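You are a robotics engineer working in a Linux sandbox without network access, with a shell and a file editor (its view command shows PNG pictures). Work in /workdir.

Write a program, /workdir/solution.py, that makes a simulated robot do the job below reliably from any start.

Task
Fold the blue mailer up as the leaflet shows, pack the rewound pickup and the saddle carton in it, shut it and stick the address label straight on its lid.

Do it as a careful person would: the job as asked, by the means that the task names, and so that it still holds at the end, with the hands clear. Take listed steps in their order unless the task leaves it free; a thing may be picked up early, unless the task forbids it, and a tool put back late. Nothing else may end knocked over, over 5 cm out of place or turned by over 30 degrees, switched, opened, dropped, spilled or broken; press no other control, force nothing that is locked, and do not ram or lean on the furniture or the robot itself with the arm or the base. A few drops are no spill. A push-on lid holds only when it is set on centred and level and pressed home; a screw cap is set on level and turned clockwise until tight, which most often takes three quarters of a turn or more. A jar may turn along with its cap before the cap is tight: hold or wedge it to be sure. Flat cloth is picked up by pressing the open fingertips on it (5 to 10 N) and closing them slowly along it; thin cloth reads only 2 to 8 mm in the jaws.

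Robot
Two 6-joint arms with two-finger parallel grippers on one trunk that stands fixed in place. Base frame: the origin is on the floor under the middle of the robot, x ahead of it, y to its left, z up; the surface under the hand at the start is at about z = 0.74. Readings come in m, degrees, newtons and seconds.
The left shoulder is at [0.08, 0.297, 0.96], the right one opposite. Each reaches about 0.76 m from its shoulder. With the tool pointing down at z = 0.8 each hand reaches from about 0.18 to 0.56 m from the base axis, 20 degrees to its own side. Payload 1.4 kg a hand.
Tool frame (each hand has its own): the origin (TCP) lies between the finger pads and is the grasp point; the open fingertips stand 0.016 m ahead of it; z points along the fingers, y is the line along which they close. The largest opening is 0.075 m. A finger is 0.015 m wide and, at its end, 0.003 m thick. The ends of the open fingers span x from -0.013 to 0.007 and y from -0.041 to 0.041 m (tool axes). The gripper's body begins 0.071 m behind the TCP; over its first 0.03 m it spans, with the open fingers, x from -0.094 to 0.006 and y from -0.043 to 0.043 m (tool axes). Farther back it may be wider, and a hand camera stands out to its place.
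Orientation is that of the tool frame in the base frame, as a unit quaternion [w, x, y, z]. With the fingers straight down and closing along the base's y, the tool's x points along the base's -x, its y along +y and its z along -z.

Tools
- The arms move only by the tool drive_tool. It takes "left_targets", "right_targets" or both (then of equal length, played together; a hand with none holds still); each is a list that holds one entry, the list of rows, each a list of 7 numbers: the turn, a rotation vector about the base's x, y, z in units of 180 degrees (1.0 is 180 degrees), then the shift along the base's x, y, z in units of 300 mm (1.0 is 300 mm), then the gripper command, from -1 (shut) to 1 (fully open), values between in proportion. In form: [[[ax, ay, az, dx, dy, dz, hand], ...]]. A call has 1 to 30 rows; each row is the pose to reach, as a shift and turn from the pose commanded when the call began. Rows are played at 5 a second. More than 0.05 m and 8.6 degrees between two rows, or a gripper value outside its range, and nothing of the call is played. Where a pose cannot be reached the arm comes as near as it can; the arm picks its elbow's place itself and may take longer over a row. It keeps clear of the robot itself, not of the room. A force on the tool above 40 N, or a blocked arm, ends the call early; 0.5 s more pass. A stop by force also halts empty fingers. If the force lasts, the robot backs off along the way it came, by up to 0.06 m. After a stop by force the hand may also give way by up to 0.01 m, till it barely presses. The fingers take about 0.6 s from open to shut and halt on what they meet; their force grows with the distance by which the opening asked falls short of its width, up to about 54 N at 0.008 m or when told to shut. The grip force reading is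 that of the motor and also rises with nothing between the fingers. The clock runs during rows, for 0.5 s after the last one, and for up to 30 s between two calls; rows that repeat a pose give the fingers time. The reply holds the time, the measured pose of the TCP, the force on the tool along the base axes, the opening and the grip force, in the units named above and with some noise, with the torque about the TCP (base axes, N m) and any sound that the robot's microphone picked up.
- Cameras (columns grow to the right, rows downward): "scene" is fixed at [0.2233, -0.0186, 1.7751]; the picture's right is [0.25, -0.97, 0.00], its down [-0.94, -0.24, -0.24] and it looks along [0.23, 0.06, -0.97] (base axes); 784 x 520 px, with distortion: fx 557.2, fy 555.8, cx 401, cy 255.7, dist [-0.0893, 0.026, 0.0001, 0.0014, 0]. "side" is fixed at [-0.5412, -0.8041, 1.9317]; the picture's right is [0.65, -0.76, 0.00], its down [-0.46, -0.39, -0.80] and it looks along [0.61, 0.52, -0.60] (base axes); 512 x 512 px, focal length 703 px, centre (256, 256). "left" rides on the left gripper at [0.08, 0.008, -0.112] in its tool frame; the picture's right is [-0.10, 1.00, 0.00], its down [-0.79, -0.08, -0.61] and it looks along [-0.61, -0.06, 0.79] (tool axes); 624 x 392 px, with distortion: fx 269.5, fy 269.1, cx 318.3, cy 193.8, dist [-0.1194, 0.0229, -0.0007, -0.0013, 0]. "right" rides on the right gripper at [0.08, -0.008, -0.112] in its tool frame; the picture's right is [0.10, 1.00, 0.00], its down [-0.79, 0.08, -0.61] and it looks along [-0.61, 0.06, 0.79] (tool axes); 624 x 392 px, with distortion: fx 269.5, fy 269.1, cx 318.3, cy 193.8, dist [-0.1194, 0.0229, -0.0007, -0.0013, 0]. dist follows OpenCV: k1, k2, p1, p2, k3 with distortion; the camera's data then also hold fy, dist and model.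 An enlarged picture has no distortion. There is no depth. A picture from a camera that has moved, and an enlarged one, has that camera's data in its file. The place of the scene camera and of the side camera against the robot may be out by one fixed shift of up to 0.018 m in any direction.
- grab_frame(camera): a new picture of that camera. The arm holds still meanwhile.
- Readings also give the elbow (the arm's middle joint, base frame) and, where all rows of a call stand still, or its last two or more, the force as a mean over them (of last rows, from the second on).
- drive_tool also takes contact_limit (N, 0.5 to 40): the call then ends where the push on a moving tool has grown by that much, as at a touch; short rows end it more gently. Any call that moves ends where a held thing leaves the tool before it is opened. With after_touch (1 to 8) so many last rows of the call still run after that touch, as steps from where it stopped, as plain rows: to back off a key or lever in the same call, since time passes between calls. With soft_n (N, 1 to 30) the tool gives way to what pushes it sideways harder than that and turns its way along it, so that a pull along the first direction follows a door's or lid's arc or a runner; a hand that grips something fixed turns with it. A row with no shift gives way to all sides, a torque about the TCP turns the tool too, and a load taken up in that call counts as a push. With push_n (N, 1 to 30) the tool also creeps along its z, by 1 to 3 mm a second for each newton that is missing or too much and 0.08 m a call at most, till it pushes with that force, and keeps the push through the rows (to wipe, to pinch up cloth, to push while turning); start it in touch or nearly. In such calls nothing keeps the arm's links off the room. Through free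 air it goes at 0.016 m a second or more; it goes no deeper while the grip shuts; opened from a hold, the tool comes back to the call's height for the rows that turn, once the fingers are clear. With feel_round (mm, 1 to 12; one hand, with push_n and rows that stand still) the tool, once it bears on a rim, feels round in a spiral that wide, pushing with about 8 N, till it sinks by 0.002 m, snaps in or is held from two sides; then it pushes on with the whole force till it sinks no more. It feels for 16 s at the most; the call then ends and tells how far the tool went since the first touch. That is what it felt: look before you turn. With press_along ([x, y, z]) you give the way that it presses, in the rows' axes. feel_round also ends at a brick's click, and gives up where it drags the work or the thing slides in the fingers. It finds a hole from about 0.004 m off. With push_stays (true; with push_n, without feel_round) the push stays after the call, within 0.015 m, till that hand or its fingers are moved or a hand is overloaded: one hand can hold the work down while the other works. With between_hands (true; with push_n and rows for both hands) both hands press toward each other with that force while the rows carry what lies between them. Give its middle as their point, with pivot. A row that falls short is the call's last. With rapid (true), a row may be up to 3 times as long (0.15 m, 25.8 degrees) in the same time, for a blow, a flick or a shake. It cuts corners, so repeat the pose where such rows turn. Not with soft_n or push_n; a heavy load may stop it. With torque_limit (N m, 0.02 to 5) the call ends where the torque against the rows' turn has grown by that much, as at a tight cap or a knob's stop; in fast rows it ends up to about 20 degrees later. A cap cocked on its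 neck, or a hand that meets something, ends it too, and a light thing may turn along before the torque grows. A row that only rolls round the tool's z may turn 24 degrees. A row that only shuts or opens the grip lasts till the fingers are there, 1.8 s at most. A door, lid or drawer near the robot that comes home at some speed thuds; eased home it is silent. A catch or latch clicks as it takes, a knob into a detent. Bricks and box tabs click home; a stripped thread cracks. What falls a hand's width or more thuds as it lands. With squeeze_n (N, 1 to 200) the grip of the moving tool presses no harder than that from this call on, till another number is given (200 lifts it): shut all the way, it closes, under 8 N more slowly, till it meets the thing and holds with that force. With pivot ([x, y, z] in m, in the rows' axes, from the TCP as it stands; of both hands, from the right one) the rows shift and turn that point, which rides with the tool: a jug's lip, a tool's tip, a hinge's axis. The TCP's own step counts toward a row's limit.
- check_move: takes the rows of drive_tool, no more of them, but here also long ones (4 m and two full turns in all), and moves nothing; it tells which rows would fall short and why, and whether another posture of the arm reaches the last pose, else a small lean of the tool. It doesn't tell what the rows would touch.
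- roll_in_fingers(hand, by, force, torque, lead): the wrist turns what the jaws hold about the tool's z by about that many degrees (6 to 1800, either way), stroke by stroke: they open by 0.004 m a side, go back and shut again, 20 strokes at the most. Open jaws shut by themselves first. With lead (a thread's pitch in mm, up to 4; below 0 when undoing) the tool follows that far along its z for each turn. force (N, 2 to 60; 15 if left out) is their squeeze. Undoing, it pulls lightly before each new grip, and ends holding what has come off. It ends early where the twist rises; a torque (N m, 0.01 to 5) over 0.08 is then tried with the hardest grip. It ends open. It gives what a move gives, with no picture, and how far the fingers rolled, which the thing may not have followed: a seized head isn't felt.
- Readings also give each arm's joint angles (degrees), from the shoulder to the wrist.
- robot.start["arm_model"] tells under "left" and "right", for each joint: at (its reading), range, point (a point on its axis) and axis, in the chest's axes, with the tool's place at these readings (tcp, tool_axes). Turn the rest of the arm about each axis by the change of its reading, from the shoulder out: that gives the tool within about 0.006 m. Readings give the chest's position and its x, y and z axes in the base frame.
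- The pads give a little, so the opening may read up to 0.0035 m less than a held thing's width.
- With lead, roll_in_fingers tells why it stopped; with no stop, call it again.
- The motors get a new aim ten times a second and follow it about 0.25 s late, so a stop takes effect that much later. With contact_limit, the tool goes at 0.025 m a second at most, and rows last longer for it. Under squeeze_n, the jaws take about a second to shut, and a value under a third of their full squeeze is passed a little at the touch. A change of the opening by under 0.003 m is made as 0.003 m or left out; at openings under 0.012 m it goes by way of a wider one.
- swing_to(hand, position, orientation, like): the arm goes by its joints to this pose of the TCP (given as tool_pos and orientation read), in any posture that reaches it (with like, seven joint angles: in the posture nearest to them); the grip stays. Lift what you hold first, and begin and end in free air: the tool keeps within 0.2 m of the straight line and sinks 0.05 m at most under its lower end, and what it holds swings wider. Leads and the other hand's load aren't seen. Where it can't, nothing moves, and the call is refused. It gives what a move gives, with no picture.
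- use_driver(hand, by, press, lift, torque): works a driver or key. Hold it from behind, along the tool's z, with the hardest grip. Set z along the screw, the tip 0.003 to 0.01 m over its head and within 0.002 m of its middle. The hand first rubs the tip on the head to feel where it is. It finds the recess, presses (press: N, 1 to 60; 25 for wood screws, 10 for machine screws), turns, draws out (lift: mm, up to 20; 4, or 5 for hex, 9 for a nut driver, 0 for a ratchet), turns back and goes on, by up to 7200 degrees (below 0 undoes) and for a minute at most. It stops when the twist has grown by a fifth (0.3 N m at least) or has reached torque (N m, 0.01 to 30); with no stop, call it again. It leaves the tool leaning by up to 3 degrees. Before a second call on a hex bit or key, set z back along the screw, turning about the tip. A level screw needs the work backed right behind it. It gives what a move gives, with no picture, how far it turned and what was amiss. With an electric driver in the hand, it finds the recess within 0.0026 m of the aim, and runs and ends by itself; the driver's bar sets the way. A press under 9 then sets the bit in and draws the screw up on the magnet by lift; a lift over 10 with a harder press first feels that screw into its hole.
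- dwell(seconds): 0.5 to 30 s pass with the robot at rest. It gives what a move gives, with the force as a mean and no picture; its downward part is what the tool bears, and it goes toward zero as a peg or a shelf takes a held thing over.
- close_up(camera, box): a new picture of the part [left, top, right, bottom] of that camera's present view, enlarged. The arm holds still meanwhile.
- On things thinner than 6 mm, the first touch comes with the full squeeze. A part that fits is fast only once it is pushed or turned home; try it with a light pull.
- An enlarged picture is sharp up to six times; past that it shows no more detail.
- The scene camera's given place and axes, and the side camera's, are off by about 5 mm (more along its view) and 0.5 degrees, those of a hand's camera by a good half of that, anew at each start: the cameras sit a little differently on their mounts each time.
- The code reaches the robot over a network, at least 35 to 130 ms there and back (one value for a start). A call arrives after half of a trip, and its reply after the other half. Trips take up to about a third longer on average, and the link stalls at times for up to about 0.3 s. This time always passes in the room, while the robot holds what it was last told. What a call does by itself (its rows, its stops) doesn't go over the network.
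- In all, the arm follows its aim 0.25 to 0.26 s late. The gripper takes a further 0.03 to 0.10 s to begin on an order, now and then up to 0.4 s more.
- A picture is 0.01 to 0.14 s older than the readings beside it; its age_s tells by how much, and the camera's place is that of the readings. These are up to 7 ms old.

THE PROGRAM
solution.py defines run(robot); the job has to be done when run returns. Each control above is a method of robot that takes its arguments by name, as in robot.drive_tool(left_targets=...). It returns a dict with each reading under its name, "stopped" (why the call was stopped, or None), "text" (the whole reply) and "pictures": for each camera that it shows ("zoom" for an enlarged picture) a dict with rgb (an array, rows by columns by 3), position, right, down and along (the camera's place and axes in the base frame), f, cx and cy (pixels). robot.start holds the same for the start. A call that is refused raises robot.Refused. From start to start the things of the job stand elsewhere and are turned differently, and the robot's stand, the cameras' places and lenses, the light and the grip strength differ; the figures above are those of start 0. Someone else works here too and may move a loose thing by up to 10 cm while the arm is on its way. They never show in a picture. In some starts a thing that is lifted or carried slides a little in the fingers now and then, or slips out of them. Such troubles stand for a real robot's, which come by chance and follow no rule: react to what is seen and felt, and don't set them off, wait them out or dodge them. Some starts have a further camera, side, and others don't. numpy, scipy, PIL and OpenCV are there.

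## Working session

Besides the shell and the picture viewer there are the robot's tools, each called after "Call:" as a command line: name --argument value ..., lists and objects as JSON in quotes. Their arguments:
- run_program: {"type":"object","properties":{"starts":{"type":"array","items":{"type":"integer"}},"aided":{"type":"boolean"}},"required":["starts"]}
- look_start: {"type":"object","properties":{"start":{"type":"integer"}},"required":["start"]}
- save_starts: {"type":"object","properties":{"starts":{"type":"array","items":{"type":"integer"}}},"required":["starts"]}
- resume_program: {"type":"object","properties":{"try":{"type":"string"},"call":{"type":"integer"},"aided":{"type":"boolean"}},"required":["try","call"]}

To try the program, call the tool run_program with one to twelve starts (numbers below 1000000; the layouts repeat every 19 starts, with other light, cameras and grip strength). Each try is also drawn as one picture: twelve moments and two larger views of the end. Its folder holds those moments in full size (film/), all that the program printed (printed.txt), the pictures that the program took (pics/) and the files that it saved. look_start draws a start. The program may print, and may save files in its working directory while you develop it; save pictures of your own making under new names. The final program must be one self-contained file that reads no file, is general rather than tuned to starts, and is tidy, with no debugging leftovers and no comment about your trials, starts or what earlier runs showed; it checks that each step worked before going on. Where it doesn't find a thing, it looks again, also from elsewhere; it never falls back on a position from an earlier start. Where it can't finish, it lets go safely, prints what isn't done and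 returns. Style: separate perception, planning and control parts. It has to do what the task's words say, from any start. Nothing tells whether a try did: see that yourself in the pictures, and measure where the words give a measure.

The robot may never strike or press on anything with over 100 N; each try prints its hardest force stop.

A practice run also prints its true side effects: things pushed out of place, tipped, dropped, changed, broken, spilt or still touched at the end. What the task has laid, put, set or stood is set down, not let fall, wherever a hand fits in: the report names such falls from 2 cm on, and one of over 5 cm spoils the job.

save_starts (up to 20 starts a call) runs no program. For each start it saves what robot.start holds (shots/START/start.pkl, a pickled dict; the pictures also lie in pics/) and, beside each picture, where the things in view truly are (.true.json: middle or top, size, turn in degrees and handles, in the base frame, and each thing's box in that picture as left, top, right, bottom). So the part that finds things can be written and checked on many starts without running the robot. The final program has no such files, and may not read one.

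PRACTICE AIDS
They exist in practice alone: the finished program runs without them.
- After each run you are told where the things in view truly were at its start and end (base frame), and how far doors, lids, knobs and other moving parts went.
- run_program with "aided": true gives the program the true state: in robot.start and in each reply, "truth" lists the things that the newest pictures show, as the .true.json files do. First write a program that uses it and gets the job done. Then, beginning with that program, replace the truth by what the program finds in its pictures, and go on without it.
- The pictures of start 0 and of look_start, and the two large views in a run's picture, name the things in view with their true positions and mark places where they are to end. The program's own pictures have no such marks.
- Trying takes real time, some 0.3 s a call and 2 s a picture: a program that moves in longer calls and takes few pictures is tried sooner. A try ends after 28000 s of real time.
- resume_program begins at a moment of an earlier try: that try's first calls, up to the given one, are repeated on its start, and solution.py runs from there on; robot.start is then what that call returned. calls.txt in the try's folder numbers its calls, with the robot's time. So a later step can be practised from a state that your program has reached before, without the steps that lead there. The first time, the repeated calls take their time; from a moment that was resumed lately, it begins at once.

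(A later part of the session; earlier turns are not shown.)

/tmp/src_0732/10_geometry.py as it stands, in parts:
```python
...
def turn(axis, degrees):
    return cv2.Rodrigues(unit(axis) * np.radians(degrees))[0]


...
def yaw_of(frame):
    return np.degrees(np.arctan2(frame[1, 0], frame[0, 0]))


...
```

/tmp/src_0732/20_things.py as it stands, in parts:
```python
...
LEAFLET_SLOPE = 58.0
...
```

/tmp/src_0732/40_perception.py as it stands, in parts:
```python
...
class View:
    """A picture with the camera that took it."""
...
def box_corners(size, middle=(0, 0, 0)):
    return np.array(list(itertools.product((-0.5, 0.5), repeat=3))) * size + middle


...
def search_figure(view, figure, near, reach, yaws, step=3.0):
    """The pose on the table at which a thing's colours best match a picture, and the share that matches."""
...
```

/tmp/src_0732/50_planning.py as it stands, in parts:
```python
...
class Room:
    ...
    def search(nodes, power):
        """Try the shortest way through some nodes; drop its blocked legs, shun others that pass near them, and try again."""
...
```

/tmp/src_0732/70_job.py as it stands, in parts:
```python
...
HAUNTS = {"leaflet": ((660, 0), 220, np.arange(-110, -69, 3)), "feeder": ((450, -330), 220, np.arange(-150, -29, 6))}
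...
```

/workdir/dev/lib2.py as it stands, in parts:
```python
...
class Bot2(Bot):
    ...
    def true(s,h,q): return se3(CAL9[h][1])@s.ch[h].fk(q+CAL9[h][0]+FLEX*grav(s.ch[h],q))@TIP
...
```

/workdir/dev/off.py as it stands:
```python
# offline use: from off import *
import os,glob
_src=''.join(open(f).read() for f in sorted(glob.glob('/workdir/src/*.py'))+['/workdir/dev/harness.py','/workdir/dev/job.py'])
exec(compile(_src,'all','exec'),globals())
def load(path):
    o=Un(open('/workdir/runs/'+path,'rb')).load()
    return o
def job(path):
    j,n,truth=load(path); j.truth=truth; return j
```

```bash
cd /workdir; grep -n "LEAFLET_SLOPE" src/*.py; cat > /tmp/lf.py <<'E'
import sys,glob,json,os
sys.path.insert(0,'/workdir/dev')
from off import *
from PIL import Image
def load(p):
    d=json.load(open(p[:-4]+'.json')); d['rgb']=np.array(Image.open(p).convert('RGB')); return View(d)
seen={}
files=[f'shots/{i}/pics/000_scene.png' for i in range(19) if os.path.exists(f'shots/{i}/pics/000_scene.png')]
for d in sorted(glob.glob('runs/112_start*'))+sorted(glob.glob('runs/106_start*')):
    files.append(sorted(glob.glob(d+'/pics/00[1-9]_scene.png'))[0])
for p in files:
    v=load(p); out=[]
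    for depth in (50,150,300):
        fig=[("paper", box_corners((430, depth, 0), (0, depth/2, 0)) @ turn(X, LEAFLET_SLOPE).T)]
        f,s=search_figure(v,fig,*HAUNTS['leaflet'])
        out.append(f'{f[0,3]:5.0f},{f[1,3]:5.0f},{yaw_of(f):4.0f} s{s:.2f}')
    print(p[:28].ljust(28),' | '.join(out))
E
python3 /tmp/lf.py
```

```text
src/20_things.py:14:LEAFLET_SLOPE = 58.0
src/20_things.py:146:        return Block(frame @ pose(axes=turn(X, LEAFLET_SLOPE)) @ pose((0, 151, -60)), (440, 302, 120))
src/40_perception.py:134:    "leaflet": [("paper", box_corners((430, 50, 0), (0, 25, 0)) @ turn(X, LEAFLET_SLOPE).T)],
shots/0/pics/000_scene.png     690,   69, -95 s0.60 |   690,   72, -95 s0.70 |   690,   66, -92 s0.76
shots/1/pics/000_scene.png     600, -198, -89 s0.57 |   879, -126, -89 s0.74 |   822, -147, -89 s0.84
shots/2/pics/000_scene.png     648,   45, -83 s0.61 |   645,   48, -83 s0.71 |   645,   48, -83 s0.60
shots/3/pics/000_scene.png     639, -219, -86 s0.60 |   639, -219, -86 s0.75 |   669, -219, -98 s0.83
shots/4/pics/000_scene.png     744,   45, -89 s0.48 |   879,   15, -86 s0.71 |   627,   39, -89 s0.72
shots/5/pics/000_scene.png     654,  -75, -89 s0.62 |   654,  -78, -89 s0.81 |   654,  -81, -89 s0.83
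shots/6/pics/000_scene.png     666,  -87, -95 s0.63 |   666,  -90, -95 s0.78 |   666,  -96, -95 s0.81
shots/7/pics/000_scene.png     657,    0, -89 s0.50 |   855,  -36, -89 s0.75 |   636,    6, -92 s0.84
shots/8/pics/000_scene.png     663,  -39, -89 s0.47 |   666,  -39, -89 s0.72 |   606,  -36, -86 s0.70
shots/9/pics/000_scene.png     705, -105, -89 s0.50 |   789, -162, -98 s0.77 |   591,  -87,-104 s0.69
shots/10/pics/000_scene.png    651,   24, -98 s0.49 |   651,   18, -95 s0.70 |   648,   24, -98 s0.83
shots/11/pics/000_scene.png    609, -147, -86 s0.48 |   870,  -33, -89 s0.73 |   708, -153, -95 s0.81
shots/12/pics/000_scene.png    654,  -63, -92 s0.64 |   654,  -66, -92 s0.82 |   654,  -66, -92 s0.86
shots/13/pics/000_scene.png    702, -126, -92 s0.60 |   702, -132, -92 s0.76 |   849, -159, -89 s0.83
shots/14/pics/000_scene.png    849,   27, -89 s0.49 |   732,  -18, -89 s0.74 |   717,  -87, -92 s0.81
shots/15/pics/000_scene.png    615,  -27, -89 s0.62 |   615,  -30, -89 s0.80 |   612,  -24, -92 s0.78
shots/16/pics/000_scene.png    666,  -39, -89 s0.63 |   669,  -42, -89 s0.80 |   669,  -42, -89 s0.85
shots/17/pics/000_scene.png    639, -126, -89 s0.60 |   639, -129, -89 s0.77 |   822, -219, -92 s0.82
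shots/18/pics/000_scene.png    627,   -3, -89 s0.63 |   627,   -3, -89 s0.80 |   627,   -3, -89 s0.85
runs/112_start57/pics/004_sc   702,   51, -95 s0.58 |   702,   51, -95 s0.70 |   708,   48, -92 s0.75
runs/112_start59/pics/004_sc   654,   36, -83 s0.66 |   654,   39, -83 s0.75 |   651,   39, -83 s0.67
runs/112_start61/pics/004_sc   576,   33, -89 s0.65 |   864,   33, -89 s0.73 |   576,   39, -89 s0.80
runs/112_start62/pics/004_sc   645,  -57, -89 s0.60 |   642,  -60, -89 s0.68 |   825,    3, -89 s0.78
runs/112_start63/pics/004_sc   660,  -96, -95 s0.62 |   660,  -99, -95 s0.75 |   660, -102, -95 s0.77
runs/112_start65/pics/003_sc   612,  -30, -86 s0.64 |   612,  -33, -86 s0.73 |   612,  -30, -86 s0.76
runs/112_start68/pics/003_sc   633, -180, -86 s0.62 |   633, -186, -86 s0.77 |   630, -189, -89 s0.66
runs/112_start71/pics/003_sc   579,  -84, -89 s0.60 |   723,  -45, -89 s0.76 |   564,  -93, -89 s0.77
runs/112_start73/pics/003_sc   681,  -21, -89 s0.65 |   681,  -21, -89 s0.75 |   681,  -24, -89 s0.80
runs/112_start74/pics/004_sc   636, -141, -89 s0.59 |   636, -150, -89 s0.75 |   879, -156, -92 s0.82
runs/106_start38/pics/004_sc   696,   66, -95 s0.60 |   696,   69, -95 s0.72 |   705,   66, -92 s0.79
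runs/106_start39/pics/004_sc   600, -189, -89 s0.63 |   600, -198, -89 s0.79 |   600, -210, -89 s0.83
runs/106_start41/pics/004_sc   633, -213, -86 s0.59 |   630, -216, -89 s0.77 |   627, -219, -89 s0.80
runs/106_start45/pics/004_sc   585,   15, -92 s0.64 |   585,   15, -92 s0.75 |   585,   15, -92 s0.81
runs/106_start47/pics/003_sc   630,  -96, -89 s0.59 |   630, -102, -89 s0.73 |   615,  -87, -98 s0.59
runs/106_start48/pics/004_sc   648,    3, -95 s0.58 |   648,    0, -95 s0.74 |   648,    0, -95 s0.82
runs/106_start50/pics/004_sc   648,  -60, -92 s0.63 |   648,  -63, -92 s0.81 |   645,  -66, -92 s0.82
runs/106_start51/pics/004_sc   705, -138, -92 s0.62 |   705, -144, -92 s0.76 |   705, -150, -92 s0.76
runs/106_start53/pics/003_sc   609,  -30, -89 s0.62 |   609,  -27, -92 s0.81 |   609,  -27, -92 s0.76
runs/106_start56/pics/004_sc   630,   21, -89 s0.66 |   630,   21, -89 s0.69 |   630,   27, -89 s0.71
```

```bash
cd /workdir; python3 - <<'E'
import re,glob,numpy as np
for f in sorted(glob.glob('runs/112_start*/log.txt')):
    way=''
    for l in open(f):
        if l.startswith('WAY'): way=l[4:45].strip()
        m=re.search(r' e\[(-?\d+),(-?\d+),(-?\d+)\]',l)
        if m:
            e=np.linalg.norm([int(x) for x in m.groups()])
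            if e>13.5 or ('shut_stroke' in way and 'push' in l): print(f[9:16],way[:28].ljust(28),round(e),l[:120].strip())
E
sed -n '/===== pack/,$p' runs/112_start57/log.txt | cut -c1-200 | head -60
```

```text
start57 right pry_stroke['rightfront 15 [51] pin 24@-180c-69  l[-23,-11,-2] e[-13,-1,-7] F[-3,-2,27] o0.0 M[-1,1]y0t0
start57 right front_stroke[22] (436, 47 [118] 7/7 r[28,-56,8] e[6,-42,-21] F[-1,-10,5] o0.0 M[0,0]y0t0 front=88/147
start57 right front_stroke[22] (437, 41 [126] 7/7 r[25,-53,13] e[3,-38,-16] F[0,-10,5] o0.0 M[-1,0]y0t0 front=94/147
start57 right roll_stroke['right',1] 31 [363] 9/9 r[55,11,44] e[-25,11,15] F[-4,2,1] o9.9 M[-2,3]y2t0 ro=90/90 rt=99/90 ri=44/90
start59 right front_stroke[22] (352, 33 [120] 7/7 r[26,-44,16] e[4,-30,-12] F[3,-9,6] o0.0 M[0,6]y3t0 front=97/147
start59 right front_stroke[22] (362, 30 [128] 7/7 r[23,-43,19] e[1,-28,-10] F[1,-9,6] o0.0 M[1,8]y4t0 front=97/147
start59 left edge_hold_stroke['front 15 [239] 4/4 l[-24,-44,50] e[6,12,7] F[0,0,2] o2.4 M[5,16]y-1t1 front=79/83
start59 left strokes[] (399,40,-101) 16 [285] 4/4 l[-143,-72,48] e[4,14,6] F[2,1,4] o2.0 M[9,18]y-1t0 front=84/89 lt=36/51 li=17/2
start61 left pry_stroke['leftbackear 38 [68] push 7.0N l[-53,85,36] e[37,9,4] F[-1,-1,0] o42.9 M[2,1]y0t0 lbe=-0/42
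start61 left pry_stroke['leftbackear 17 [74] 4/4 l[-87,85,4] e[14,9,1] F[-5,0,0] o43.1 M[11,-2]y-4t0
start61 right ear_stroke['front','ri 28 [261] 1/1 r[123,-48,22] e[9,26,-1] F[-1,-2,3] o0.0 M[1,0]y0t0 back=79/85 rfe=19/0
start61 right ear_stroke['front','ri 71 [268] 1/1 r[135,-6,23] e[21,68,0] F[0,-2,-1] o0.0 M[1,0]y0t0 back=79/85 rfe=8/0
start61 right roll_stroke['right',1] 18 [407] 4/4 l[1,-15,26] e[1,0,18] F[1,-1,8] o18.0 M[-1,-2]y-0t0
start61 left shut_stroke[1,15,-1] (4 8 [534] push 7.5N l[1,-45,55] e[2,8,2] F[-2,-2,8] o59.8 M[2,-4]y-0t0 lid=91/96
start62 right tuck_stroke[-10] (395, 23 [412] push 7.6N H[1,-4,0]r[1,0,-1]o2.3 r[-9,18,145] e[-4,20,10] F[-3,1,6] o0.0 M[0,-1]y-1t0 tuck=122/120
start62 right wing_stroke['right'] ( 15 [488] push 4.2N H[1,-2,0]r[0,0,0]o2.3 r[44,37,102] e[9,12,1] F[3,-6,0] o0.0 M[1,1]y0t0 rw=154/155
start62 left shut_stroke[1,15,-1] (3 12 [510] push 8.5N l[-1,-43,57] e[-1,11,4] F[0,-2,10] o59.7 M[-1,-8]y1t0 lid=91/96
start63 left shut_stroke[1,15,-1] (4 7 [488] push 8.3N l[-3,-47,56] e[-2,6,3] F[-3,-2,10] o60.1 M[0,-3]y-0t0 lid=92/96
start65 left shut_stroke[1,0,-1] (38 8 [534] push 7.4N l[1,-46,55] e[1,7,3] F[-3,-2,10] o60.5 M[1,1]y-0t0 lid=91/96
start68 left strokes[] (444,2,-79)-> 24 [368] 4/4 l[1,-15,32] e[1,0,24] F[3,1,9] o18.0 M[-1,-1]y-0t0
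start68 left shut_stroke[1,15,-1] (4 5 [521] push 5.4N l[-1,-49,56] e[-1,4,3] F[2,-1,8] o60.1 M[1,0]y0t0 lid=91/96
start73 left pry_stroke['leftbackear 14 [74] pin 24@-90c-180  r[12,-2,-3] e[2,-12,-7] F[0,-2,21] o0.0 M[0,-1]y0t0
start73 right shut_stroke[1,-15,1] ( 9 [470] push 8.5N r[0,-44,56] e[0,9,3] F[1,-3,10] o60.0 M[0,-3]y-0t0 lid=91/96
start74 right roll_stroke['right',1] 18 [384] 4/4 l[1,-16,26] e[1,0,18] F[0,-1,7] o18.1 M[0,-1]y-0t0
start74 left shut_stroke[1,15,-1] (4 10 [570] push 7.2N l[1,-46,58] e[2,8,5] F[2,0,11] o60.6 M[2,-2]y1t0 lid=91/96
start74 left shut_stroke[1,15,-1] (4 9 [571] push 8.4N l[1,-45,57] e[2,8,4] F[1,0,10] o60.6 M[2,-2]y1t0 lid=92/96
start74 left shut_stroke[1,15,-1] (4 9 [572] push 8.5N l[1,-45,57] e[2,8,4] F[2,-1,12] o60.7 M[2,-2]y1t0 lid=92/96
===== pack
cost inf
l ['carton', 38, 180] 12 9=front:-6b74
WAY right strokes[] (445,67,-100)->(440,60,-70) 22@-2c0 22@7c10 22@17c20 22@27c30
[406] seen r d[2,5,-1]y-1 
[407] 4/4 r[31,-51,44] e[1,1,1] F[0,0,1] o2.4 M[-1,2]y-1t0 
[408] 4/4 r[59,-35,44] e[0,4,1] F[1,-2,0] o2.4 M[0,4]y-2t1 
[409] 4/4 r[46,-54,77] e[0,-2,-5] F[-1,0,0] o44.2 M[0,2]y-1t0 
[410] seen r d[1,4,-1]y-1 
CK 410 410
transfer carton left (38, 180)
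[414] spot carton left True [603.2 372.8] 118 d [6.7 7.5] true [595, 366, 748] 119 t0
  File "solution.py", line 2787, in play
    part=stops[i:i+s.every]; s.rig.follow(hand,part,hold); s.show(f'{i+len(part)}/{len(stops)}',hand,part[-1])
                             ~~~~~~~~~~~~^^^^^^^^^^^^^^^^
  File "solution.py", line 1934, in follow
    poses = np.array([self.command[hand]] + [self.commanded(hand, stop) for stop in stops])
                                             ~~~~~~~~~~~~~~^^^^^^^^^^^^
  File "solution.py", line 1929, in commanded
    raise Trouble(f"a pose is out of the {hand} arm's reach")
<run_path>.Trouble: a pose is out of the left arm's reach

CK fail 414
```

```bash
cd /workdir; cat src/50_planning.py; cat dev/job.py | head -150
```

```text
# ======================================================================================
# Planning: clearances, the hand's attitude along a stroke, routes through free air
# ======================================================================================

CLEAR = np.minimum(2 + 0.08 * BALL_BACK, 11)
CLEAR_IN_TOUCH = np.where(BALL_BACK < 10, -99, np.minimum(0.07 * BALL_BACK - 2, 6))
CLEAR_OF_ROBOT = 14.0
AMPLE = 25.0
FIRM = 6.0


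class Stop:
    """A station of a stroke: the poses that may serve, and what the hand does and meets there."""

    def __init__(self, poses, mailer, opening=0.0, force=(0, 0, 0), touch=(), ignore=(), cost=0.0, speed=50.0, toward=None):
        self.poses = np.reshape(poses, (-1, 4, 4))
        self.cost = cost + np.zeros(len(self.poses))
        self.mailer, self.touch, self.ignore = mailer, touch, ignore
        self.opening, self.force, self.speed = opening, np.array(force, float), speed
        self.pose, self.apart, self.toward, self.peak = self.poses[0], False, toward, None

    def at(self, frame):
        """The same stop with the mailer lying elsewhere; one that is apart from the mailer stays where it is."""
        shift, moved = np.eye(4) if self.apart else frame @ inverse(self.mailer.frame), copy.copy(self)
        moved.poses, moved.pose, moved.force = shift @ self.poses, shift @ self.pose, shift[:3, :3] @ self.force
        moved.mailer = self.mailer.moved(frame)
        return moved


class Room:
    """What the arms have to keep clear of, besides the mailer and each other, and the least slack that a stroke may have."""

    def __init__(self, blocks=(), near_edge=0.0, left_edge=np.inf):
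        self.blocks, self.near_edge, self.left_edge, self.least = dict(blocks), near_edge, left_edge, -6.0

    def lenient(self):
        """For carrying out what has been planned, although the mailer is then seen to lie a little differently."""
        room = copy.copy(self)
        room.least = 2 * self.least
        return room

    def slack(self, balls, mailer, touch=(), ignore=(), others=None):
        """For each posture, how much more room its spheres have than they need (AMPLE at most)."""
        points = balls.reshape(-1, 3)
        radii, clear, in_touch = (np.tile(a, len(balls)) for a in (BALL_RADII, CLEAR, CLEAR_IN_TOUCH))
        lowest = points[:, 2] - radii - clear
        slack = np.minimum(points[:, 2] - radii - mailer.frame[2, 3] - (in_touch if "table" in touch else clear), AMPLE)

        def limit(top, distances, needed):
            low = np.flatnonzero(lowest < top + AMPLE)
            slack[low] = np.minimum(slack[low], distances(points[low], radii[low]) - radii[low] - needed[low])

        limit(PLATFORM.top, lambda at, _: PLATFORM.distances(at), np.maximum(clear, CLEAR_OF_ROBOT))
        for name, block in self.blocks.items():
            if name not in ignore:
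                limit(block.top, lambda at, _: block.distances(at), in_touch if name in touch else clear)
        for touched, needed in ((True, in_touch), (False, clear)):
            names = [name for name in PANELS if (name in touch) == touched and name not in ignore]
            limit(mailer.top(), lambda at, r: mailer.distances(at, names, r + AMPLE + 11), needed)
        slack = slack.reshape(len(balls), -1).min(1)
        if others is not None:
            free = np.flatnonzero(slack > self.least)
            slack[free] = np.minimum(slack[free], gaps(balls[free], others) - CLEAR_OF_ROBOT)
        return slack


def gaps(balls, others):
    """The least distance between each posture's spheres and those of the other arm's postures."""
    coarse = (BALL_BACK > 30) | (np.arange(len(BALL_BACK)) % 6 == 0)
    mine, radii = balls[:, coarse] - others[0, 0], BALL_RADII[coarse]
    least = np.full(len(balls), np.inf)
    for other in others[:, coarse] - others[0, 0]:
        low, high = (other - radii[:, None]).min(0), (other + radii[:, None]).max(0)
        near = (np.maximum(low - mine, mine - high).max(-1) < radii + CLEAR_OF_ROBOT + AMPLE)
        points = mine[near]
        squares = (points ** 2).sum(1) + (other ** 2).sum(1)[:, None] - 2 * other @ points.T
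        distances = np.full(near.shape, np.inf, np.float32)
        distances[near] = (np.sqrt(np.maximum(squares, 0)) - radii[:, None]).min(0, initial=np.inf)
        least = np.minimum(least, (distances - radii).min(1))
    return least


def rate(arm, room, stop, chosen, others):
    """What speaks against some of a stop's poses: nearness to joint limits and obstacles.

    For a firm push the motors aim well beyond the pose, and the robot refuses aims that would meet itself."""
    q, joint_slack = arm.solve(stop.poses[chosen])
    cost = np.where(joint_slack < 6 + room.least / 2, np.inf, np.maximum(16 - joint_slack, 0) ** 2 / 50)
    open_ = np.flatnonzero(np.isfinite(cost))
    if len(open_):
        slack = room.slack(arm.balls(q[open_], stop.opening), stop.mailer, stop.touch, stop.ignore, others)
        force, free = stop.force if stop.peak is None else stop.peak, slack > room.least
        if np.linalg.norm(force) > FIRM and free.any():
            balls = arm.balls(arm.aim(q[open_[free]], force), stop.opening)
            apart = (PLATFORM.distances(balls.reshape(-1, 3)).reshape(len(balls), -1) - BALL_RADII).min(1)
            apart = apart if others is None else np.minimum(apart, gaps(balls, others) + 5)
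            slack[free] = np.minimum(slack[free], apart - CLEAR_OF_ROBOT)
        cost[open_] += np.where(slack <= room.least, np.inf, np.maximum(10 - slack, 0) ** 2 / 60 + np.maximum(-slack, 0) * 2)
    return cost


def plan_stroke(arm, room, stops, others=None):
    """Choose a pose at each stop so that the hand keeps clear and turns little; gives the cost, in which the worst stop counts more."""
    trail, total, before = [], None, None
    for stop in stops:
        axes = stop.poses[:, :3, :3].reshape(-1, 9).astype(np.float32)
        if before is None:
            best, came = np.zeros(len(axes)), np.zeros(len(axes), int)
        else:
            squares = np.maximum(3 - axes @ before.T, 0) * 3283
            through = np.where((squares < 33 ** 2) | (squares.size == 1), squares / 500 + np.sqrt(squares) / 40, np.inf) + total
            best, came = through.min(1), through.argmin(1)
        chosen = np.flatnonzero(np.isfinite(best + stop.cost))
        tightness = rate(arm, room, stop, chosen, others)
        cost = best[chosen] + stop.cost[chosen] + tightness
        keep = np.argsort(cost)[:min(np.isfinite(cost).sum(), 700)]
        if not len(keep):
            return np.inf
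        chosen, total = chosen[keep], cost[keep].astype(np.float32)
        trail.append((chosen, came[chosen], tightness[keep]))
        before = axes[chosen]
    place, worst = 0, 0
    for stop, (chosen, came, tightness) in zip(stops[::-1], trail[::-1]):
        stop.pose, worst, place = stop.poses[chosen[place]], max(worst, tightness[place]), came[place]
    return float(total[0] / len(stops) + worst / 4)


def plan_route(arm, room, mailer, start, goal, others):
    """A way through free air between two (pose, opening) pairs, as stops; slow where it is narrow."""
    def state(tip, opening):
        return np.r_[arm.solve(tip)[0], opening]

    def slack(states):
        return room.slack(arm.balls(states[:, :6], states[:, 6]), mailer, others=others)

    def places(states):
        return arm.forward(states[:, :6])[:, :3, 3]

    def needed(states):
        from_ends = np.linalg.norm(places(states)[:, None] - places(ends), axis=-1)
        return np.minimum((np.minimum(end_slack, 6) - 1.5 + 0.15 * from_ends).min(1), margin)

    def leg(a, b):
        states = a + (b - a) * np.linspace(0, 1, int(np.linalg.norm((b - a) * weights) / 7) + 2)[:, None]
        room_left = slack(states)
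        short = needed(states) - room_left
        return states, room_left, states[short.argmax()] if short.max() > 0 else None

    def waypoints(count):
        tips = []
        for tip, _ in (start, goal):
            ways = (-tip[:3, 2], Z, unit(Z - tip[:3, 2]), unit(Z + arm.mirror * Y), unit(Z - X), unit(0.2 * Z + arm.mirror * Y))
            tips += [pose(away * way) @ tip for away in (20, 50, 100, 170) for way in ways]
            for away in np.geomspace(12, 220, count):
                tips.append(pose(away * unit(random.normal(0, 1, 3) + 0.6 * Z)) @ tip @ small_motion([0, 0, 0, *random.normal(0, away / 14, 3)]))
        spots = random.uniform((250, 60, 880), (480, 400, 1060), (60, 3)) * (1, arm.mirror, 1)
        openings = [start[1]] * (len(tips) // 2) + [goal[1]] * (len(tips) // 2 + len(spots))
        q, joint_slack = arm.solve(np.array(tips + [natural_pose(arm, spot, *random.normal(0, (20, 20, 50))) for spot in spots]))
        states = np.c_[q, openings]
        return np.concatenate([ends, states[(joint_slack > 6) & (slack(states) > needed(states))]])

    def search(nodes, power):
        """Try the shortest way through some nodes; drop its blocked legs, shun others that pass near them, and try again."""
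        squares, legs = (((nodes[:, None] - nodes) * weights) ** 2).sum(-1) + 1e-6, {}
        lengths = squares ** (power / 2) + 25
        for _ in range(150 * power):
            before, way = dijkstra(lengths, indices=1, return_predecessors=True)[1], [0]
            if before[0] < 0:
                break
            while way[-1] != 1:
                way.append(before[way[-1]])
            pairs = list(zip(way, way[1:]))
            legs |= {pair: leg(*nodes[list(pair)]) for pair in pairs if pair not in legs}
            blocked = [pair for pair in pairs if legs[pair][2] is not None]
            if not blocked:
                return nodes[way], [legs[pair][:2] for pair in pairs]
            for pair in blocked:
                off = (((nodes - legs[pair][2]) * weights) ** 2).sum(1)
                toward = off[:, None] - off + squares
                share = np.clip(toward / squares / 2, 0, 1)
                lengths *= 1 + 0.6 * (off[:, None] + share * (share * squares - toward) < 30 ** 2)
                lengths[pair] = lengths[pair[::-1]] = 0
        return None

    weights = np.array([380, 380, 330, 240, 190, 110, 0.6])
    ends = np.array([state(*start), state(*goal)])
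    end_slack, random = slack(ends), np.random.default_rng(0)
    for count, power, margin in ((0, 1, 6), (60, 2, 6), (0, 1, 2), (80, 2, 2), (250, 2, -1)):
        found = search(waypoints(count), power)
        if found:
            break
    else:
        raise Setback(f"no free way for the {arm.name} arm")
    stops = []
    for states, room_left in search(np.concatenate([ends, found[0][1:-1]]), 1)[1]:
        speeds = np.clip(50 + 9 * np.array([room_left[max(i - 5, 0):i + 6].min() for i in range(len(states))]), 45, 260)
        stops += [Stop(tip, mailer, opening, speed=speed) for tip, opening, speed in zip(arm.forward(states[:, :6]), states[:, 6], speeds)][1:]
    for stop in stops[-2:]:
        stop.speed = min(stop.speed, 60)
    return stops


def natural_pose(arm, position, pitch=0.0, sideways=0.0, roll=0.0):
    """Fingers down in the arm's own plane, then pitched outward, swung sideways and rolled."""
    heading = np.degrees(np.arctan2(*(np.asarray(position)[:2] - arm.root[:2])[::-1]))
    return pose(position, turn(Z, heading) @ turn(Y, -pitch) @ turn(X, sideways) @ turn(Z, roll) @ DOWN)


# ---------------- dev job
Final=Job; final_run=run
Rig.force=lambda s,hand: np.array(s.reply[f'{hand}_wrist_force'])
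class Job(Final):
    every=99; quiet=True; fix=np.eye(4); last=None
    def __init__(s,robot): Final.__init__(s,Spy(robot))
    def calibrate(s):
        Final.calibrate(s); cal=s.rig.calibration; spy=s.rig.robot
        print('cal',np.round(np.percentile([float(np.std(edge_errors(v,e,s.mailer.frame,cal.camera_frame(v)))) for v,e in cal.sightings],(50,100)),1),len(cal.sightings))
        if spy.truth: s.fix=s.mailer.frame@inverse(spy.frame())
        cal.fingertips={h:[] for h in HANDS}
    def fit(s,view,old):
        dd=dict(s.doubts); t=time.time(); ok=Final.fit(s,view,old); spy=s.rig.robot; d=inverse(old.frame)@s.mailer.frame; A=s.mailer.angles; e=''
        if spy.truth:
            keep(s,view,old,dd)
            if 'blue mailer' in spy.fresh and ok:
                m=inverse(s.mailer.frame)@s.fix@spy.frame()
                if np.linalg.norm(m[:2,3])>7 or abs(yaw_of(m))>3: e=f' OFF{np.round(m[:2,3]).astype(int).tolist()}y{yaw_of(m):.0f}'
                elif spy.truth['blue mailer']['tilt']<3: s.fix=blend(s.fix,s.mailer.frame@inverse(spy.frame()),0.5)
        T={k:a for k,a in spy.angles().items() if k in spy.fresh}
        print(f'[{spy.n}] {"seen" if ok else "UNSEEN"} {(view.hand or "s")[0]} d{np.round(d[:3,3]).astype(int).tolist()}y{yaw_of(d):.0f}{e}'.replace(', ',','),' '.join(f'{SHORT[k]}={a:.0f}'+(f'?{s.doubts[k]:.0f}' if s.doubts[k]>6 else '')+(f'!{T[k]:.0f}' if abs(T.get(k,a)-a)>4 else '') for k,a in A.items() if k not in s.fast and (abs(a)>3.5 or abs(T.get(k,a)-a)>4)))
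        if getattr(s,'cheat',0): s.mailer=s.mailer.folded({k:a for k,a in T.items() if k not in s.fast})
        return ok
    def choose(s,ways,others=None):
        t=time.time()
        try: way,st=Final.choose(s,ways,others)
        except Trouble: diagnose(s,ways,4,others); raise
        if way is s.last: return way,st
        s.last=way; a,b=st[0][0].mailer.frame,sum(st,[])[-1].mailer.frame; P=lambda f:f'({f[0,3]:.0f},{f[1,3]:.0f},{yaw_of(f):.0f})'
        print(f'WAY {way.hand} {way.maker.__name__}{str([round(float(d)) if isinstance(d,float) else d for d in way.details if not isinstance(d,(dict,np.ndarray,list))]).replace(" ","")} {P(a)}{"" if np.allclose(a,b) else "->"+P(b)}',s.attitude(sum(st,[]))); return way,st
    def pin(s,hand,pin): Final.pin(s,hand,pin); s.show('pin '+s.attitude([pin])+' ',hand,s.pins[hand][0])
    def true_item(s,name):
        t=s.rig.robot.truth.get({'pickup':'rewound pickup','carton':'saddle carton','feeder':'label feeder','leaflet':'leaflet'}[name]); return f"{np.round(np.array(t['centre'])*1000).astype(int).tolist()} {t['yaw']:.0f} t{t.get('tilt')}" if t else '-'
    def survey(s):
        Final.survey(s); print('survey',s.room.near_edge,s.room.left_edge,*[f'{n}{np.round(f[:2,3]).astype(int).tolist()}{yaw_of(f):.0f}/{s.true_item(n)}' for n,f in s.things.items() if n!='leaflet'])
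    def transfer(s,way):
        name=way.details[0]; print('transfer',name,way.hand,way.details[2:4]); Final.transfer(s,way); b=s.things[name]; print('moved',name,'->',b[:2,3],round(yaw_of(b)),name in s.packed); checkpoint(s,s.rig,str(s.rig.robot.n))
    def spot(s,name,cam,*a):
        was=s.things[name]; ok=Final.spot(s,name,cam,*a); b=s.things[name]; print(f'[{s.rig.robot.n}] spot',name,cam,ok,b[:2,3],round(yaw_of(b)),'d',(b-was)[:2,3],'true',s.true_item(name)); return ok
    def show(s,tag,hand,stop=None):
        rig=s.rig; spy=rig.robot; I=inverse(s.mailer.frame); T=I@rig.tip(hand); want=(stop.mailer if stop else s.mailer).angles
        e=I[:3,:3]@(rig.tip(hand)-stop.pose)[:3,3] if stop else np.zeros(0); r=lambda v:str(np.round(v).astype(int).tolist()).replace(' ',''); M=''
        if 'blue mailer' in spy.fresh:
            m=inverse((stop.mailer if stop else s.mailer).frame)@s.fix@spy.frame(); M=f' M{r(m[:2,3])}y{yaw_of(m):.0f}t{spy.truth["blue mailer"]["tilt"]}'
        print(f'[{spy.n}] {tag} {hand[0]}{r(T[:3,3])} e{r(e)} F{r(I[:3,:3]@rig.force(hand))} o{rig.opening(hand):.1f}{M}',
              ' '.join(f'{SHORT[k]}={a:.0f}/{want[k]:.0f}' for k,a in spy.angles().items() if k in spy.fresh and k not in s.fast and max(abs(a-s.mailer.angles[k]),abs(a-want[k]))>4.5))
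    def attitude(s,stops):
        I=inverse(s.mailer.frame); f=lambda v: f'{np.degrees(np.arctan2(v[1],v[0])):.0f}'
        o=[f'{np.degrees(np.arccos(min(-T[2,2],1))):.0f}@{f(-T[:3,2])}c{f(T[:3,0])}' for T in (I@x.pose for x in stops)]
        o=[x for i,x in enumerate(o) if i==0 or x!=o[i-1]]
        return ' '.join(o if len(o)<5 else [o[int(i)] for i in np.linspace(0,len(o)-1,4)])
    def zoom(s,h,name,r=35): save(s.rig.look(h,s.rig.tip(h)[:3,3],r),name)
    def play(s,hand,stops,hold=1):
        for i in range(0,len(stops),s.every):
            part=stops[i:i+s.every]; s.rig.follow(hand,part,hold); s.show(f'{i+len(part)}/{len(stops)}',hand,part[-1])
        if stops: s.expect(stops[-1].mailer)
    def push(s,hand,stops,holding):
        f=s.rig.follow; o=OTHER[hand]; held=s.rig.tip(o)
        def follow(h,st,*a,**k):
            r=f(h,st,*a,**k)
            if h==hand and (getattr(s,'loud',0) or st[0].mailer is stops[-1].mailer):
                I=inverse(s.mailer.frame); d=s.rig.tip(o); x=''
                if holding: x=f' H{np.round(I[:3,:3]@(d-held)[:3,3]).astype(int).tolist()}r{np.round(I[:3,:3]@turn_between(held,d)).astype(int).tolist()}o{s.rig.opening(o):.1f}'.replace(', ',',')
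                s.show(f'push {np.linalg.norm(st[0].force):.1f}N{x}',h,st[0])
            return r
        s.rig.follow=follow
        try: return Final.push(s,hand,stops,holding)
        finally: del s.rig.follow
    def latch(s,side,hand,pinch):
        f=s.rig.follow
        def follow(h,st,*a,**k):
            r=f(h,st,*a,**k); s.show('latch',h,st[-1]); return r
        if s.every<9: s.rig.follow=follow
        try: Final.latch(s,side,hand,pinch)
        finally: s.rig.__dict__.pop('follow',0)
    def perform(s,way,*a,**k):
        Final.perform(s,way,*a,**k); checkpoint(s,s.rig,str(s.rig.robot.n))
    def way_for(s,*steps,**k):
        t=time.time(); c=best_way(s.rig.arms,s.room,s.mailer,steps[0](s.mailer),helped=True)[0]
        print('cost',round(c,1))
        if c>7: diagnose(s,steps[0](s.mailer),1)
        return Final.way_for(s,*steps,**k)
STEPS='get_ready clear_table raise_walls fold_ears roll_sides pack fold_flaps shut_lid label finish'.split()
def do(j,first='get_ready',last='finish'):
    """Run some steps with the log in log.txt and a short account printed."""
    import sys,io,contextlib,traceback
    class Tee:
        def __init__(s): s.f=open('log.txt','w'); s.out=sys.stdout
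        def write(s,t):
            s.f.write(t); s.f.flush()
            if t.startswith('Trying'): s.out.write(f'[{j.rig.robot.n}] '+t[16:110]+'\n')
        def flush(s): pass
    t=time.time(); marks=[]; err=''; SPY[:]=[j]
    with contextlib.redirect_stdout(Tee()):
        try:
            for name in STEPS[STEPS.index(first):STEPS.index(last)+1]:
                print('=====',name); getattr(j,name)(); checkpoint(j,j.rig,name); marks.append(f'{name}:{j.rig.robot.n}')
        except Exception as e:
            err=f'FAILED {name} [{j.rig.robot.n}] {e!r}'[:200]; print(''.join(traceback.format_exc().splitlines(1)[-9:])); checkpoint(j,j.rig,'fail')
    print(*marks,err or 'OK',f'{time.time()-t:.0f}s')
def keep(j,v,old,doubts):
    spy=j.rig.robot; os.makedirs('views',exist_ok=True)
    d={k:getattr(v,k) for k in ('frame','given','focal','centre','dist','hand')}; d['jpg']=cv2.imencode('.jpg',v.rgb,[1,97])[1]
    d|=dict(truth=j.fix@spy.frame(),angles=j.mailer.angles|{k:a for k,a in spy.angles().items() if k in spy.fresh},fresh=set(spy.fresh),guess=(old.frame,old.angles),doubts=doubts,balls=[j.rig.balls(h)[0] for h in HANDS],things=dict(j.things),fast=dict(j.fast),packed=dict(j.packed))
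    pickle.dump(d,open(f'views/{spy.n:03d}.pkl','wb'))
def resume(robot,*paths):
    def off(p):
        r=Un(open('/workdir/runs/'+p,'rb')).load()[0].rig.reply; return sum(np.abs(np.subtract(r[k],robot.start[k])).sum() for k in ('left_tool_pos','right_tool_pos'))
    path=min(paths,key=off); print('from',path)
    j,spy=restore(robot,'/workdir/runs/'+path); j.rig.robot=spy; j.rig.reply=robot.start; j.mailer=j.mailer.folded({})
    for a in j.rig.arms.values(): a.load=NO_LOAD
    upgrade(j)
    return j
def why(arm,room,stops,others=None):
    for i,st in enumerate(stops):
        ok=np.flatnonzero(np.isfinite(st.cost)); q,js=arm.solve(st.poses[ok]); g=js>4; o=f'stop {i}: n {len(ok)} joints ok {g.sum()} (best {js.max(initial=-99):.0f})'
        if g.any():
            b=arm.balls(q[g],st.opening); sl=room.slack(b,st.mailer,st.touch,st.ignore,others); k=sl.argmax(); o+=f' room ok {(sl>-3).sum()} (best {sl.max():.1f})'
            if sl.max()<0:
                c=b[k]; parts={n:st.mailer.distances(c,[n])-BALL_RADII-(CLEAR_IN_TOUCH if n in st.touch else CLEAR) for n in PANELS if n not in st.ignore}
                parts|={n:B.distances(c)-BALL_RADII-CLEAR for n,B in (room.blocks|{'platform':PLATFORM}).items() if n not in st.ignore}
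                parts['table']=c[:,2]-BALL_RADII-TABLE-(CLEAR_IN_TOUCH if 'table' in st.touch else CLEAR)
                o+=' '+' '.join(f'{n}:{v.min():.0f}(back {BALL_BACK[v.argmin()]:.0f})' for n,v in parts.items() if v.min()<0)
            if (sl>-3).any(): continue
        print(o)
    for n in range(1,len(stops)+1):
        if not np.isfinite(plan_stroke(arm,room,stops[:n],others)): print('dies at',n-1); break
    I=inverse(stops[0].mailer.frame); f=lambda v: f'{np.degrees(np.arctan2(v[1],v[0])):.0f}'
    for k in (max(n-2,0),n-1):
        st=stops[k]; c=rate(arm,room,st,np.arange(len(st.cost)),others); o=np.argsort(c)[:8]
        print(k,np.isfinite(c).sum(),[f'{np.degrees(np.arccos(min(-T[2,2],1))):.0f}@{f(-T[:3,2])}c{f(T[:3,0])}:{x:.1f}' for T,x in zip(I@st.poses[o],c[o])])
def reason(arm,room,st,others=None):
    ok=np.flatnonzero(np.isfinite(st.cost)); q,js=arm.solve(st.poses[ok]); g=js>4
    if not g.any():
        k=js.argmax(); d=np.degrees(np.minimum(q[k]-arm.limits[:,0],arm.limits[:,1]-q[k])); return f'j{d.argmin()}:{js[k]:.0f}'
    b=arm.balls(q[g],st.opening); sl=room.slack(b,st.mailer,st.touch,st.ignore,others); c=b[sl.argmax()]
    if sl.max()>room.least: return 'turn'
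    parts={SHORT.get(n,n):st.mailer.distances(c,[n])-BALL_RADII-(CLEAR_IN_TOUCH if n in st.touch else CLEAR) for n in PANELS if n not in st.ignore}
    parts|={n:B.distances(c)-BALL_RADII-(14 if n=='platform' else CLEAR) for n,B in (room.blocks|{'platform':PLATFORM}).items() if n not in st.ignore}
    parts['table']=c[:,2]-BALL_RADII-TABLE-(CLEAR_IN_TOUCH if 'table' in st.touch else CLEAR)
    n=min(parts,key=lambda n:parts[n].min()); return f'{n}:{parts[n].min():.0f}b{BALL_BACK[parts[n].argmin()]:.0f}'
def diagnose(j,ways,n=8,others=None):
    got=[]
    for w in ways:
        k,h,c=[d for d in w.details if not isinstance(d,(dict,np.ndarray))],w.hand,w.cost
        stops=sum(w.strokes(j.mailer),[]); arm=j.rig.arms[h]
        bad=[i for i,st in enumerate(stops) if not np.isfinite(rate(arm,j.room,st,np.flatnonzero(np.isfinite(st.cost)),others)).any()]
        got.append((len(bad)+c/10,h,k,bad,stops))
    for _,h,k,bad,stops in sorted(got,key=lambda g:g[0])[:n]:
        print(h[0],k,len(stops),' '.join(f'{i}={reason(j.rig.arms[h],j.room,stops[i],others)}' for i in bad[:7]) or f'{plan_stroke(j.rig.arms[h],j.room,stops,others):.1f}')
```

```bash
cd /workdir; head -22 runs/112_start57/log.txt | cut -c1-220; grep -E "survey|transfer |spot|moved" runs/106_start38/log.txt | cut -c1-220; cat src/30_arm.py | sed -n 1,149p; python3 - <<'E'
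import json,numpy as np
for i in range(19):
    t=json.load(open(f'/workdir/shots/{i}/pics/000_scene.true.json'))
    o=[]
    for x in t:
        if x['name'] in('saddle carton','rewound pickup'):
            c=np.array(x['centre'][:2])*1000; d=c-(80,297); o.append(f"{x['name'][-6:]} {c.round()} r{np.linalg.norm(d):.0f} rel{(x['yaw']-np.degrees(np.arctan2(d[1],d[0]))+90)%180-90:.0f}")
    print(i,o)
E
```

```text
===== get_ready
survey 237.5 427.5 feeder[545, -265]-68/[538, -253, 777] -68 t0 carton[600, 356]120/[595, 366, 748] 119 t0 pickup[398, 364]13/[392, 374, 748] -167 t0
cal [0.4 1. ] 13
survey 232.5 440.0 feeder[536, -252]-68/[538, -253, 777] -68 t0 carton[596, 365]118/[595, 366, 748] 119 t0 pickup[394, 375]12/[392, 374, 748] -167 t0
CK get_ready 40
===== clear_table
WAY left transfer_stroke['pickup',0,0] (358,104,-51) 0@-180c-116 0@-180c-129
transfer pickup left (0, 0)
[42] spot pickup left True [393.8 377.2] 12 d [-0.2  2.2] true [392, 374, 748] -167 t0
[43] 4/4 l[-191,199,7] e[0,1,1] F[0,-1,1] o18.0 M[0,0]y0t0 
[44] 1/1 l[-193,197,24] e[-1,-1,-4] F[-1,-1,-1] o18.0 M[0,0]y0t0 
[46] 4/4 l[-167,266,7] e[0,1,2] F[1,0,0] o18.0 M[0,0]y0t0 
[47] 1/1 l[-168,264,4] e[0,0,-2] F[1,2,0] o23.5 M[0,0]y0t0 
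[48] 2/2 l[-168,264,77] e[0,-1,-4] F[0,0,-2] o23.5 M[0,0]y0t0 
moved pickup -> [460. 400.] 0 False
CK 48 48
CK clear_table 48
===== raise_walls
cost inf
l ['back', 'left', 88, (109, 88), 45, 34, -1] 24 16=j2:2
WAY right pry_stroke['rightfrontear',(127.5,-76),0,1] (358,104,-51) 7@0c-90
[50] seen l d[2,-1,-1]y-0 
survey 227.5 447.5 feeder[538, -250]-68/[538, -253, 777] -68 t0 carton[594, 374]118/[595, 366, 748] 119 t0 pickup[390, 382]13/[392, 374, 748] -167 t0
survey 232.5 417.5 feeder[528, -281]-71/[538, -253, 777] -68 t0 carton[620, 333]115/[595, 366, 748] 119 t0 pickup[417, 352]10/[392, 374, 748] -167 t0
transfer pickup left (0, 0)
[42] spot pickup left True [417.2 355.5] 9 d [-0.1  3. ] true [392, 374, 748] -167 t0
moved pickup -> [480.  377.5] 0 False
transfer carton left (38, 180)
[255] spot carton left False [619.7 333. ] 115 d [0. 0.] true [595, 366, 748] 119 t0
transfer carton left (38, 180)
[261] spot carton left True [578.2 367.7] 114 d [-41.5  34.7] true [595, 366, 748] 119 t0
transfer carton left (38, 180)
[280] spot carton left False [620.2 332.5] 114 d [0. 0.] true [595, 366, 748] 119 t0
transfer carton left (38, 180)
[288] spot carton left False [619.5 333.2] 115 d [0. 0.] true [595, 366, 748] 119 t0
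transfer carton left (38, 180)
[296] spot carton left True [587.2 364. ] 114 d [-32.3  30.8] true [595, 366, 748] 119 t0
# ======================================================================================
# Model of the arms
# ======================================================================================

FINGER_TIP = 16.0
FULL_OPENING = 75.0
SHOULDER_OUT, UPPER_ARM, FOREARM, WRIST, HAND_LENGTH, HAND_OFFSET = 20.0, 264.0, 252.24, 74.0, 166.3, 44.0
FOREARM_BEND = np.radians(13.76)
REAL_JOINTS = [0, 1, 3, 4, 5, 6]
JOINT_STIFFNESS = np.array([78e3, 78e3, 78e3, 11e3, 11e3, 11e3])
DOWN = np.diag([-1.0, 1.0, -1.0])
TIP_IN_TOOL = pose((0, 0, FINGER_TIP))
PLATFORM = Block(pose((0, 0, 820)), (306, 900, 66))
MOST_ELBOW = np.radians(156)
MOST_LEAD = 125.0
POINTING_DOWN = np.radians((0, 20, 95, 65, 90, 0))


def spin(axis, angles):
    """Rotation matrices about the x, y or z axis (0, 1 or 2) for an array of angles in radians."""
    i, j = (axis + 1) % 3, (axis + 2) % 3
    matrix = np.zeros(np.shape(angles) + (3, 3))
    matrix[..., axis, axis] = 1
    matrix[..., i, i] = matrix[..., j, j] = np.cos(angles)
    matrix[..., j, i], matrix[..., i, j] = np.sin(angles), -np.sin(angles)
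    return matrix


def finger_balls():
    """Spheres (x, y, z, radius) that fill both shut fingers, in the frame between the fingertips."""
    balls = []
    for back, thick, heel in ((1.5, 3, -5.5), (6, 3.6, -9), (12, 4.2, -14), (19, 5, -20), (27, 6.5, -27),
                              (36, 11, -33), (47, 15, -42), (60, 20, -56), (74, 22, -82)):
        for x in np.linspace(heel, 7 - thick / 2, max(2, int((7 - heel) / max(thick, 7)) + 1)):
            balls += [(x, s * (0.045 * back + thick / 2), -back, thick / 2) for s in (-1, 1)]
    return balls


FINGER_BALLS = finger_balls()
NO_LOAD = np.tile((-44.0, 0, -135), (4, 1))
HAND_BALLS = np.array(FINGER_BALLS
                      + [(x, y, -104, 15) for x in np.linspace(-81, -7, 4) for y in np.linspace(-30, 30, 4)]
                      + [(-44, 0, -z, 32) for z in (135, 160, 181)] + [(-84, 0, -130, 14)]
                      + [(x, 0, -139, 8) for x in (0, 20, 40, 60)] + [(87, 0, -138, 22)] + [(*at, 13) for at in NO_LOAD])
SPREAD = np.sign(HAND_BALLS[:, 1]) * (np.arange(len(HAND_BALLS)) < len(FINGER_BALLS)) / 2
LINKS = ((40, 5), (38, 7), (34, 3), (39, 2), (30, 2))
BALL_RADII = np.concatenate([HAND_BALLS[:, 3]] + [np.full(count, radius) for radius, count in LINKS]).astype(np.float32)
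BALL_BACK = np.r_[-HAND_BALLS[:, 2], np.full(len(BALL_RADII) - len(HAND_BALLS), 200)].astype(np.float32)


class Arm:
    """Kinematics of one arm. Poses are those of the point between the fingertips."""

    def __init__(self, name, model, chest):
        self.name = name
        self.mirror = -SIDE[name]
        points = 1000 * (np.array(model["point"]) + chest)
        self.root = np.array([points[0, 0], points[0, 1], points[1, 2]])
        self.limits = np.radians(np.array(model["range"])[REAL_JOINTS])
        self.limits[2, 1] = min(self.limits[2, 1], MOST_ELBOW)
        self.zero_error, self.shift = np.zeros(6), np.zeros(3)
        self.load = NO_LOAD

    def set_errors(self, zero_error, shift):
        """With the hand pointing down its place is read about right, so that a shift of the whole arm goes with the wrist's errors."""
        askew = POINTING_DOWN + zero_error * (0, 0, 0, 1, 1, 1)
        self.zero_error, self.shift = zero_error, shift + (self.forward(POINTING_DOWN) - self.forward(askew))[:3, 3]

    def skeleton(self, q):
        """Shoulder, elbow, wrist and hand joints, the wrist's axes and the fingertips' pose."""
        heading = spin(2, -self.mirror * q[..., 0])
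        upper = q[..., 1]
        fore = upper + q[..., 2] - FOREARM_BEND
        pitch = upper + q[..., 2] + q[..., 3]
        shoulder = self.root + self.shift + SHOULDER_OUT * heading[..., 0]
        elbow = shoulder + UPPER_ARM * (heading @ spin(1, upper))[..., 2]
        wrist = elbow + FOREARM * (heading @ spin(1, fore))[..., 2]
        wrist_axes = heading @ spin(1, pitch - np.pi)
        hand = wrist - WRIST * wrist_axes[..., 2]
        axes = wrist_axes @ spin(0, self.mirror * (q[..., 4] - np.pi / 2)) @ spin(2, self.mirror * q[..., 5]) @ DOWN
        tip = pose(hand + axes @ (HAND_OFFSET, 0, HAND_LENGTH + FINGER_TIP), axes)
        return shoulder, elbow, wrist, hand, wrist_axes, tip

    def forward(self, q):
        return self.skeleton(q)[-1]

    def solve(self, tip):
        """Joint angles for poses of the fingertips, and how many degrees they stay within the limits."""
        axes = tip[..., :3, :3]
        hand = tip[..., :3, 3] - axes @ (HAND_OFFSET, 0, HAND_LENGTH + FINGER_TIP) - self.root - self.shift
        heading = np.arctan2(hand[..., 1], hand[..., 0])
        local = spin(2, -heading) @ axes @ DOWN
        tilt = np.arctan2(local[..., 0, 2], local[..., 2, 2])
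        yaw = np.arcsin(np.clip(-local[..., 1, 2], -1, 1))
        roll = np.arctan2(local[..., 1, 0], local[..., 1, 1])
        out = np.hypot(hand[..., 0], hand[..., 1]) - SHOULDER_OUT + WRIST * np.sin(tilt)
        up = hand[..., 2] + WRIST * np.cos(tilt)
        stretch = (out ** 2 + up ** 2 - UPPER_ARM ** 2 - FOREARM ** 2) / (2 * UPPER_ARM * FOREARM)
        bend = np.arccos(np.clip(stretch, -1, 1))
        upper = np.arctan2(out, up) - np.arctan2(FOREARM * np.sin(bend), UPPER_ARM + FOREARM * np.cos(bend))
        elbow = bend + FOREARM_BEND
        q = np.stack([-self.mirror * heading, upper, elbow, tilt + np.pi - upper - elbow,
                      self.mirror * yaw + np.pi / 2, self.mirror * roll], -1)
        slack = np.degrees(np.minimum(q - self.limits[:, 0], self.limits[:, 1] - q).min(-1))
        slack = np.minimum(slack, np.degrees(np.minimum(bend, np.pi / 2 - np.abs(yaw))) - 12)
        return q, np.where(stretch < 1, slack, -90)

    def sag(self, q):
        """How far each joint gives under the arm's weight beyond what its motor reads."""
        shoulder, elbow, wrist, hand, axes, tip = self.skeleton(q)
        gripper = tip[..., :3, 3] + tip[..., :3, :3] @ (-42, 0, -116)
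        loads = [((shoulder + elbow) / 2, 1.4), ((elbow + wrist) / 2, 1.0), ((wrist + hand) / 2, 0.45),
                 (hand, 0.4), (gripper, 0.7)]

        def moment(joint, axis, carried):
            return sum((np.cross(at - joint, -0.00981 * mass * Z) * axis).sum(-1) for at, mass in carried)

        give = np.zeros(q.shape)
        give[..., 1] = 0.07 * moment(shoulder, axes[..., 1], loads)
        give[..., 3] = 0.6 * moment(wrist, axes[..., 1], loads[2:])
        give[..., 4] = 0.35 * moment(hand, self.mirror * axes[..., 0], loads[4:])
        return np.radians(give)

    def true_joints(self, motor):
        return motor + self.zero_error + self.sag(motor)

    def lead(self, q, force):
        """How far the motors must aim beyond these angles for the fingertips to press with a force, if that is not too far."""
        moves = (self.forward(q[..., None, :] + 1e-4 * np.eye(6))[..., :3, 3] - self.forward(q)[..., None, :3, 3]) / 1e-4
        lead = moves @ force / JOINT_STIFFNESS
        return lead / np.maximum(np.linalg.norm(lead[..., None, :] @ moves, axis=-1) / MOST_LEAD, 1)

    def aim(self, q, force):
        """The motors' angles that bring the joints to q while the fingertips press with a force."""
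        return q - self.zero_error - self.sag(q) + (self.lead(q, force) if force.any() else 0)

    def balls(self, q, opening):
        """Centres of the spheres (BALL_RADII) that fill the fingers, the hand, its load and the arm."""
        shoulder, elbow, wrist, hand, axes, tip = self.skeleton(q)
        local = np.r_[HAND_BALLS[:-len(NO_LOAD), :3], self.load] + np.multiply.outer(opening, SPREAD)[..., None] * Y
        centres = [tip[..., None, :3, 3] + local @ np.swapaxes(tip[..., :3, :3], -1, -2)]
        ahead = axes[..., 0]
        hump = elbow + 58 * np.cross(unit(wrist - elbow), axes[..., 1])
        ends = ((shoulder, elbow), (hump, wrist), (wrist, hand), (hand + 40 * ahead, hand + 68 * ahead),
                (wrist + 30 * ahead, wrist + 60 * ahead))
        for (a, b), (_, count) in zip(ends, LINKS):
            share = np.linspace(0, 1, count)[:, None]
            centres.append(a[..., None, :] * (1 - share) + b[..., None, :] * share)
        return np.concatenate(centres, -2).astype(np.float32)Traceback (most recent call last):
  File "<stdin>", line 6, in <module>
TypeError: string indices must be integers, not 'str'
```

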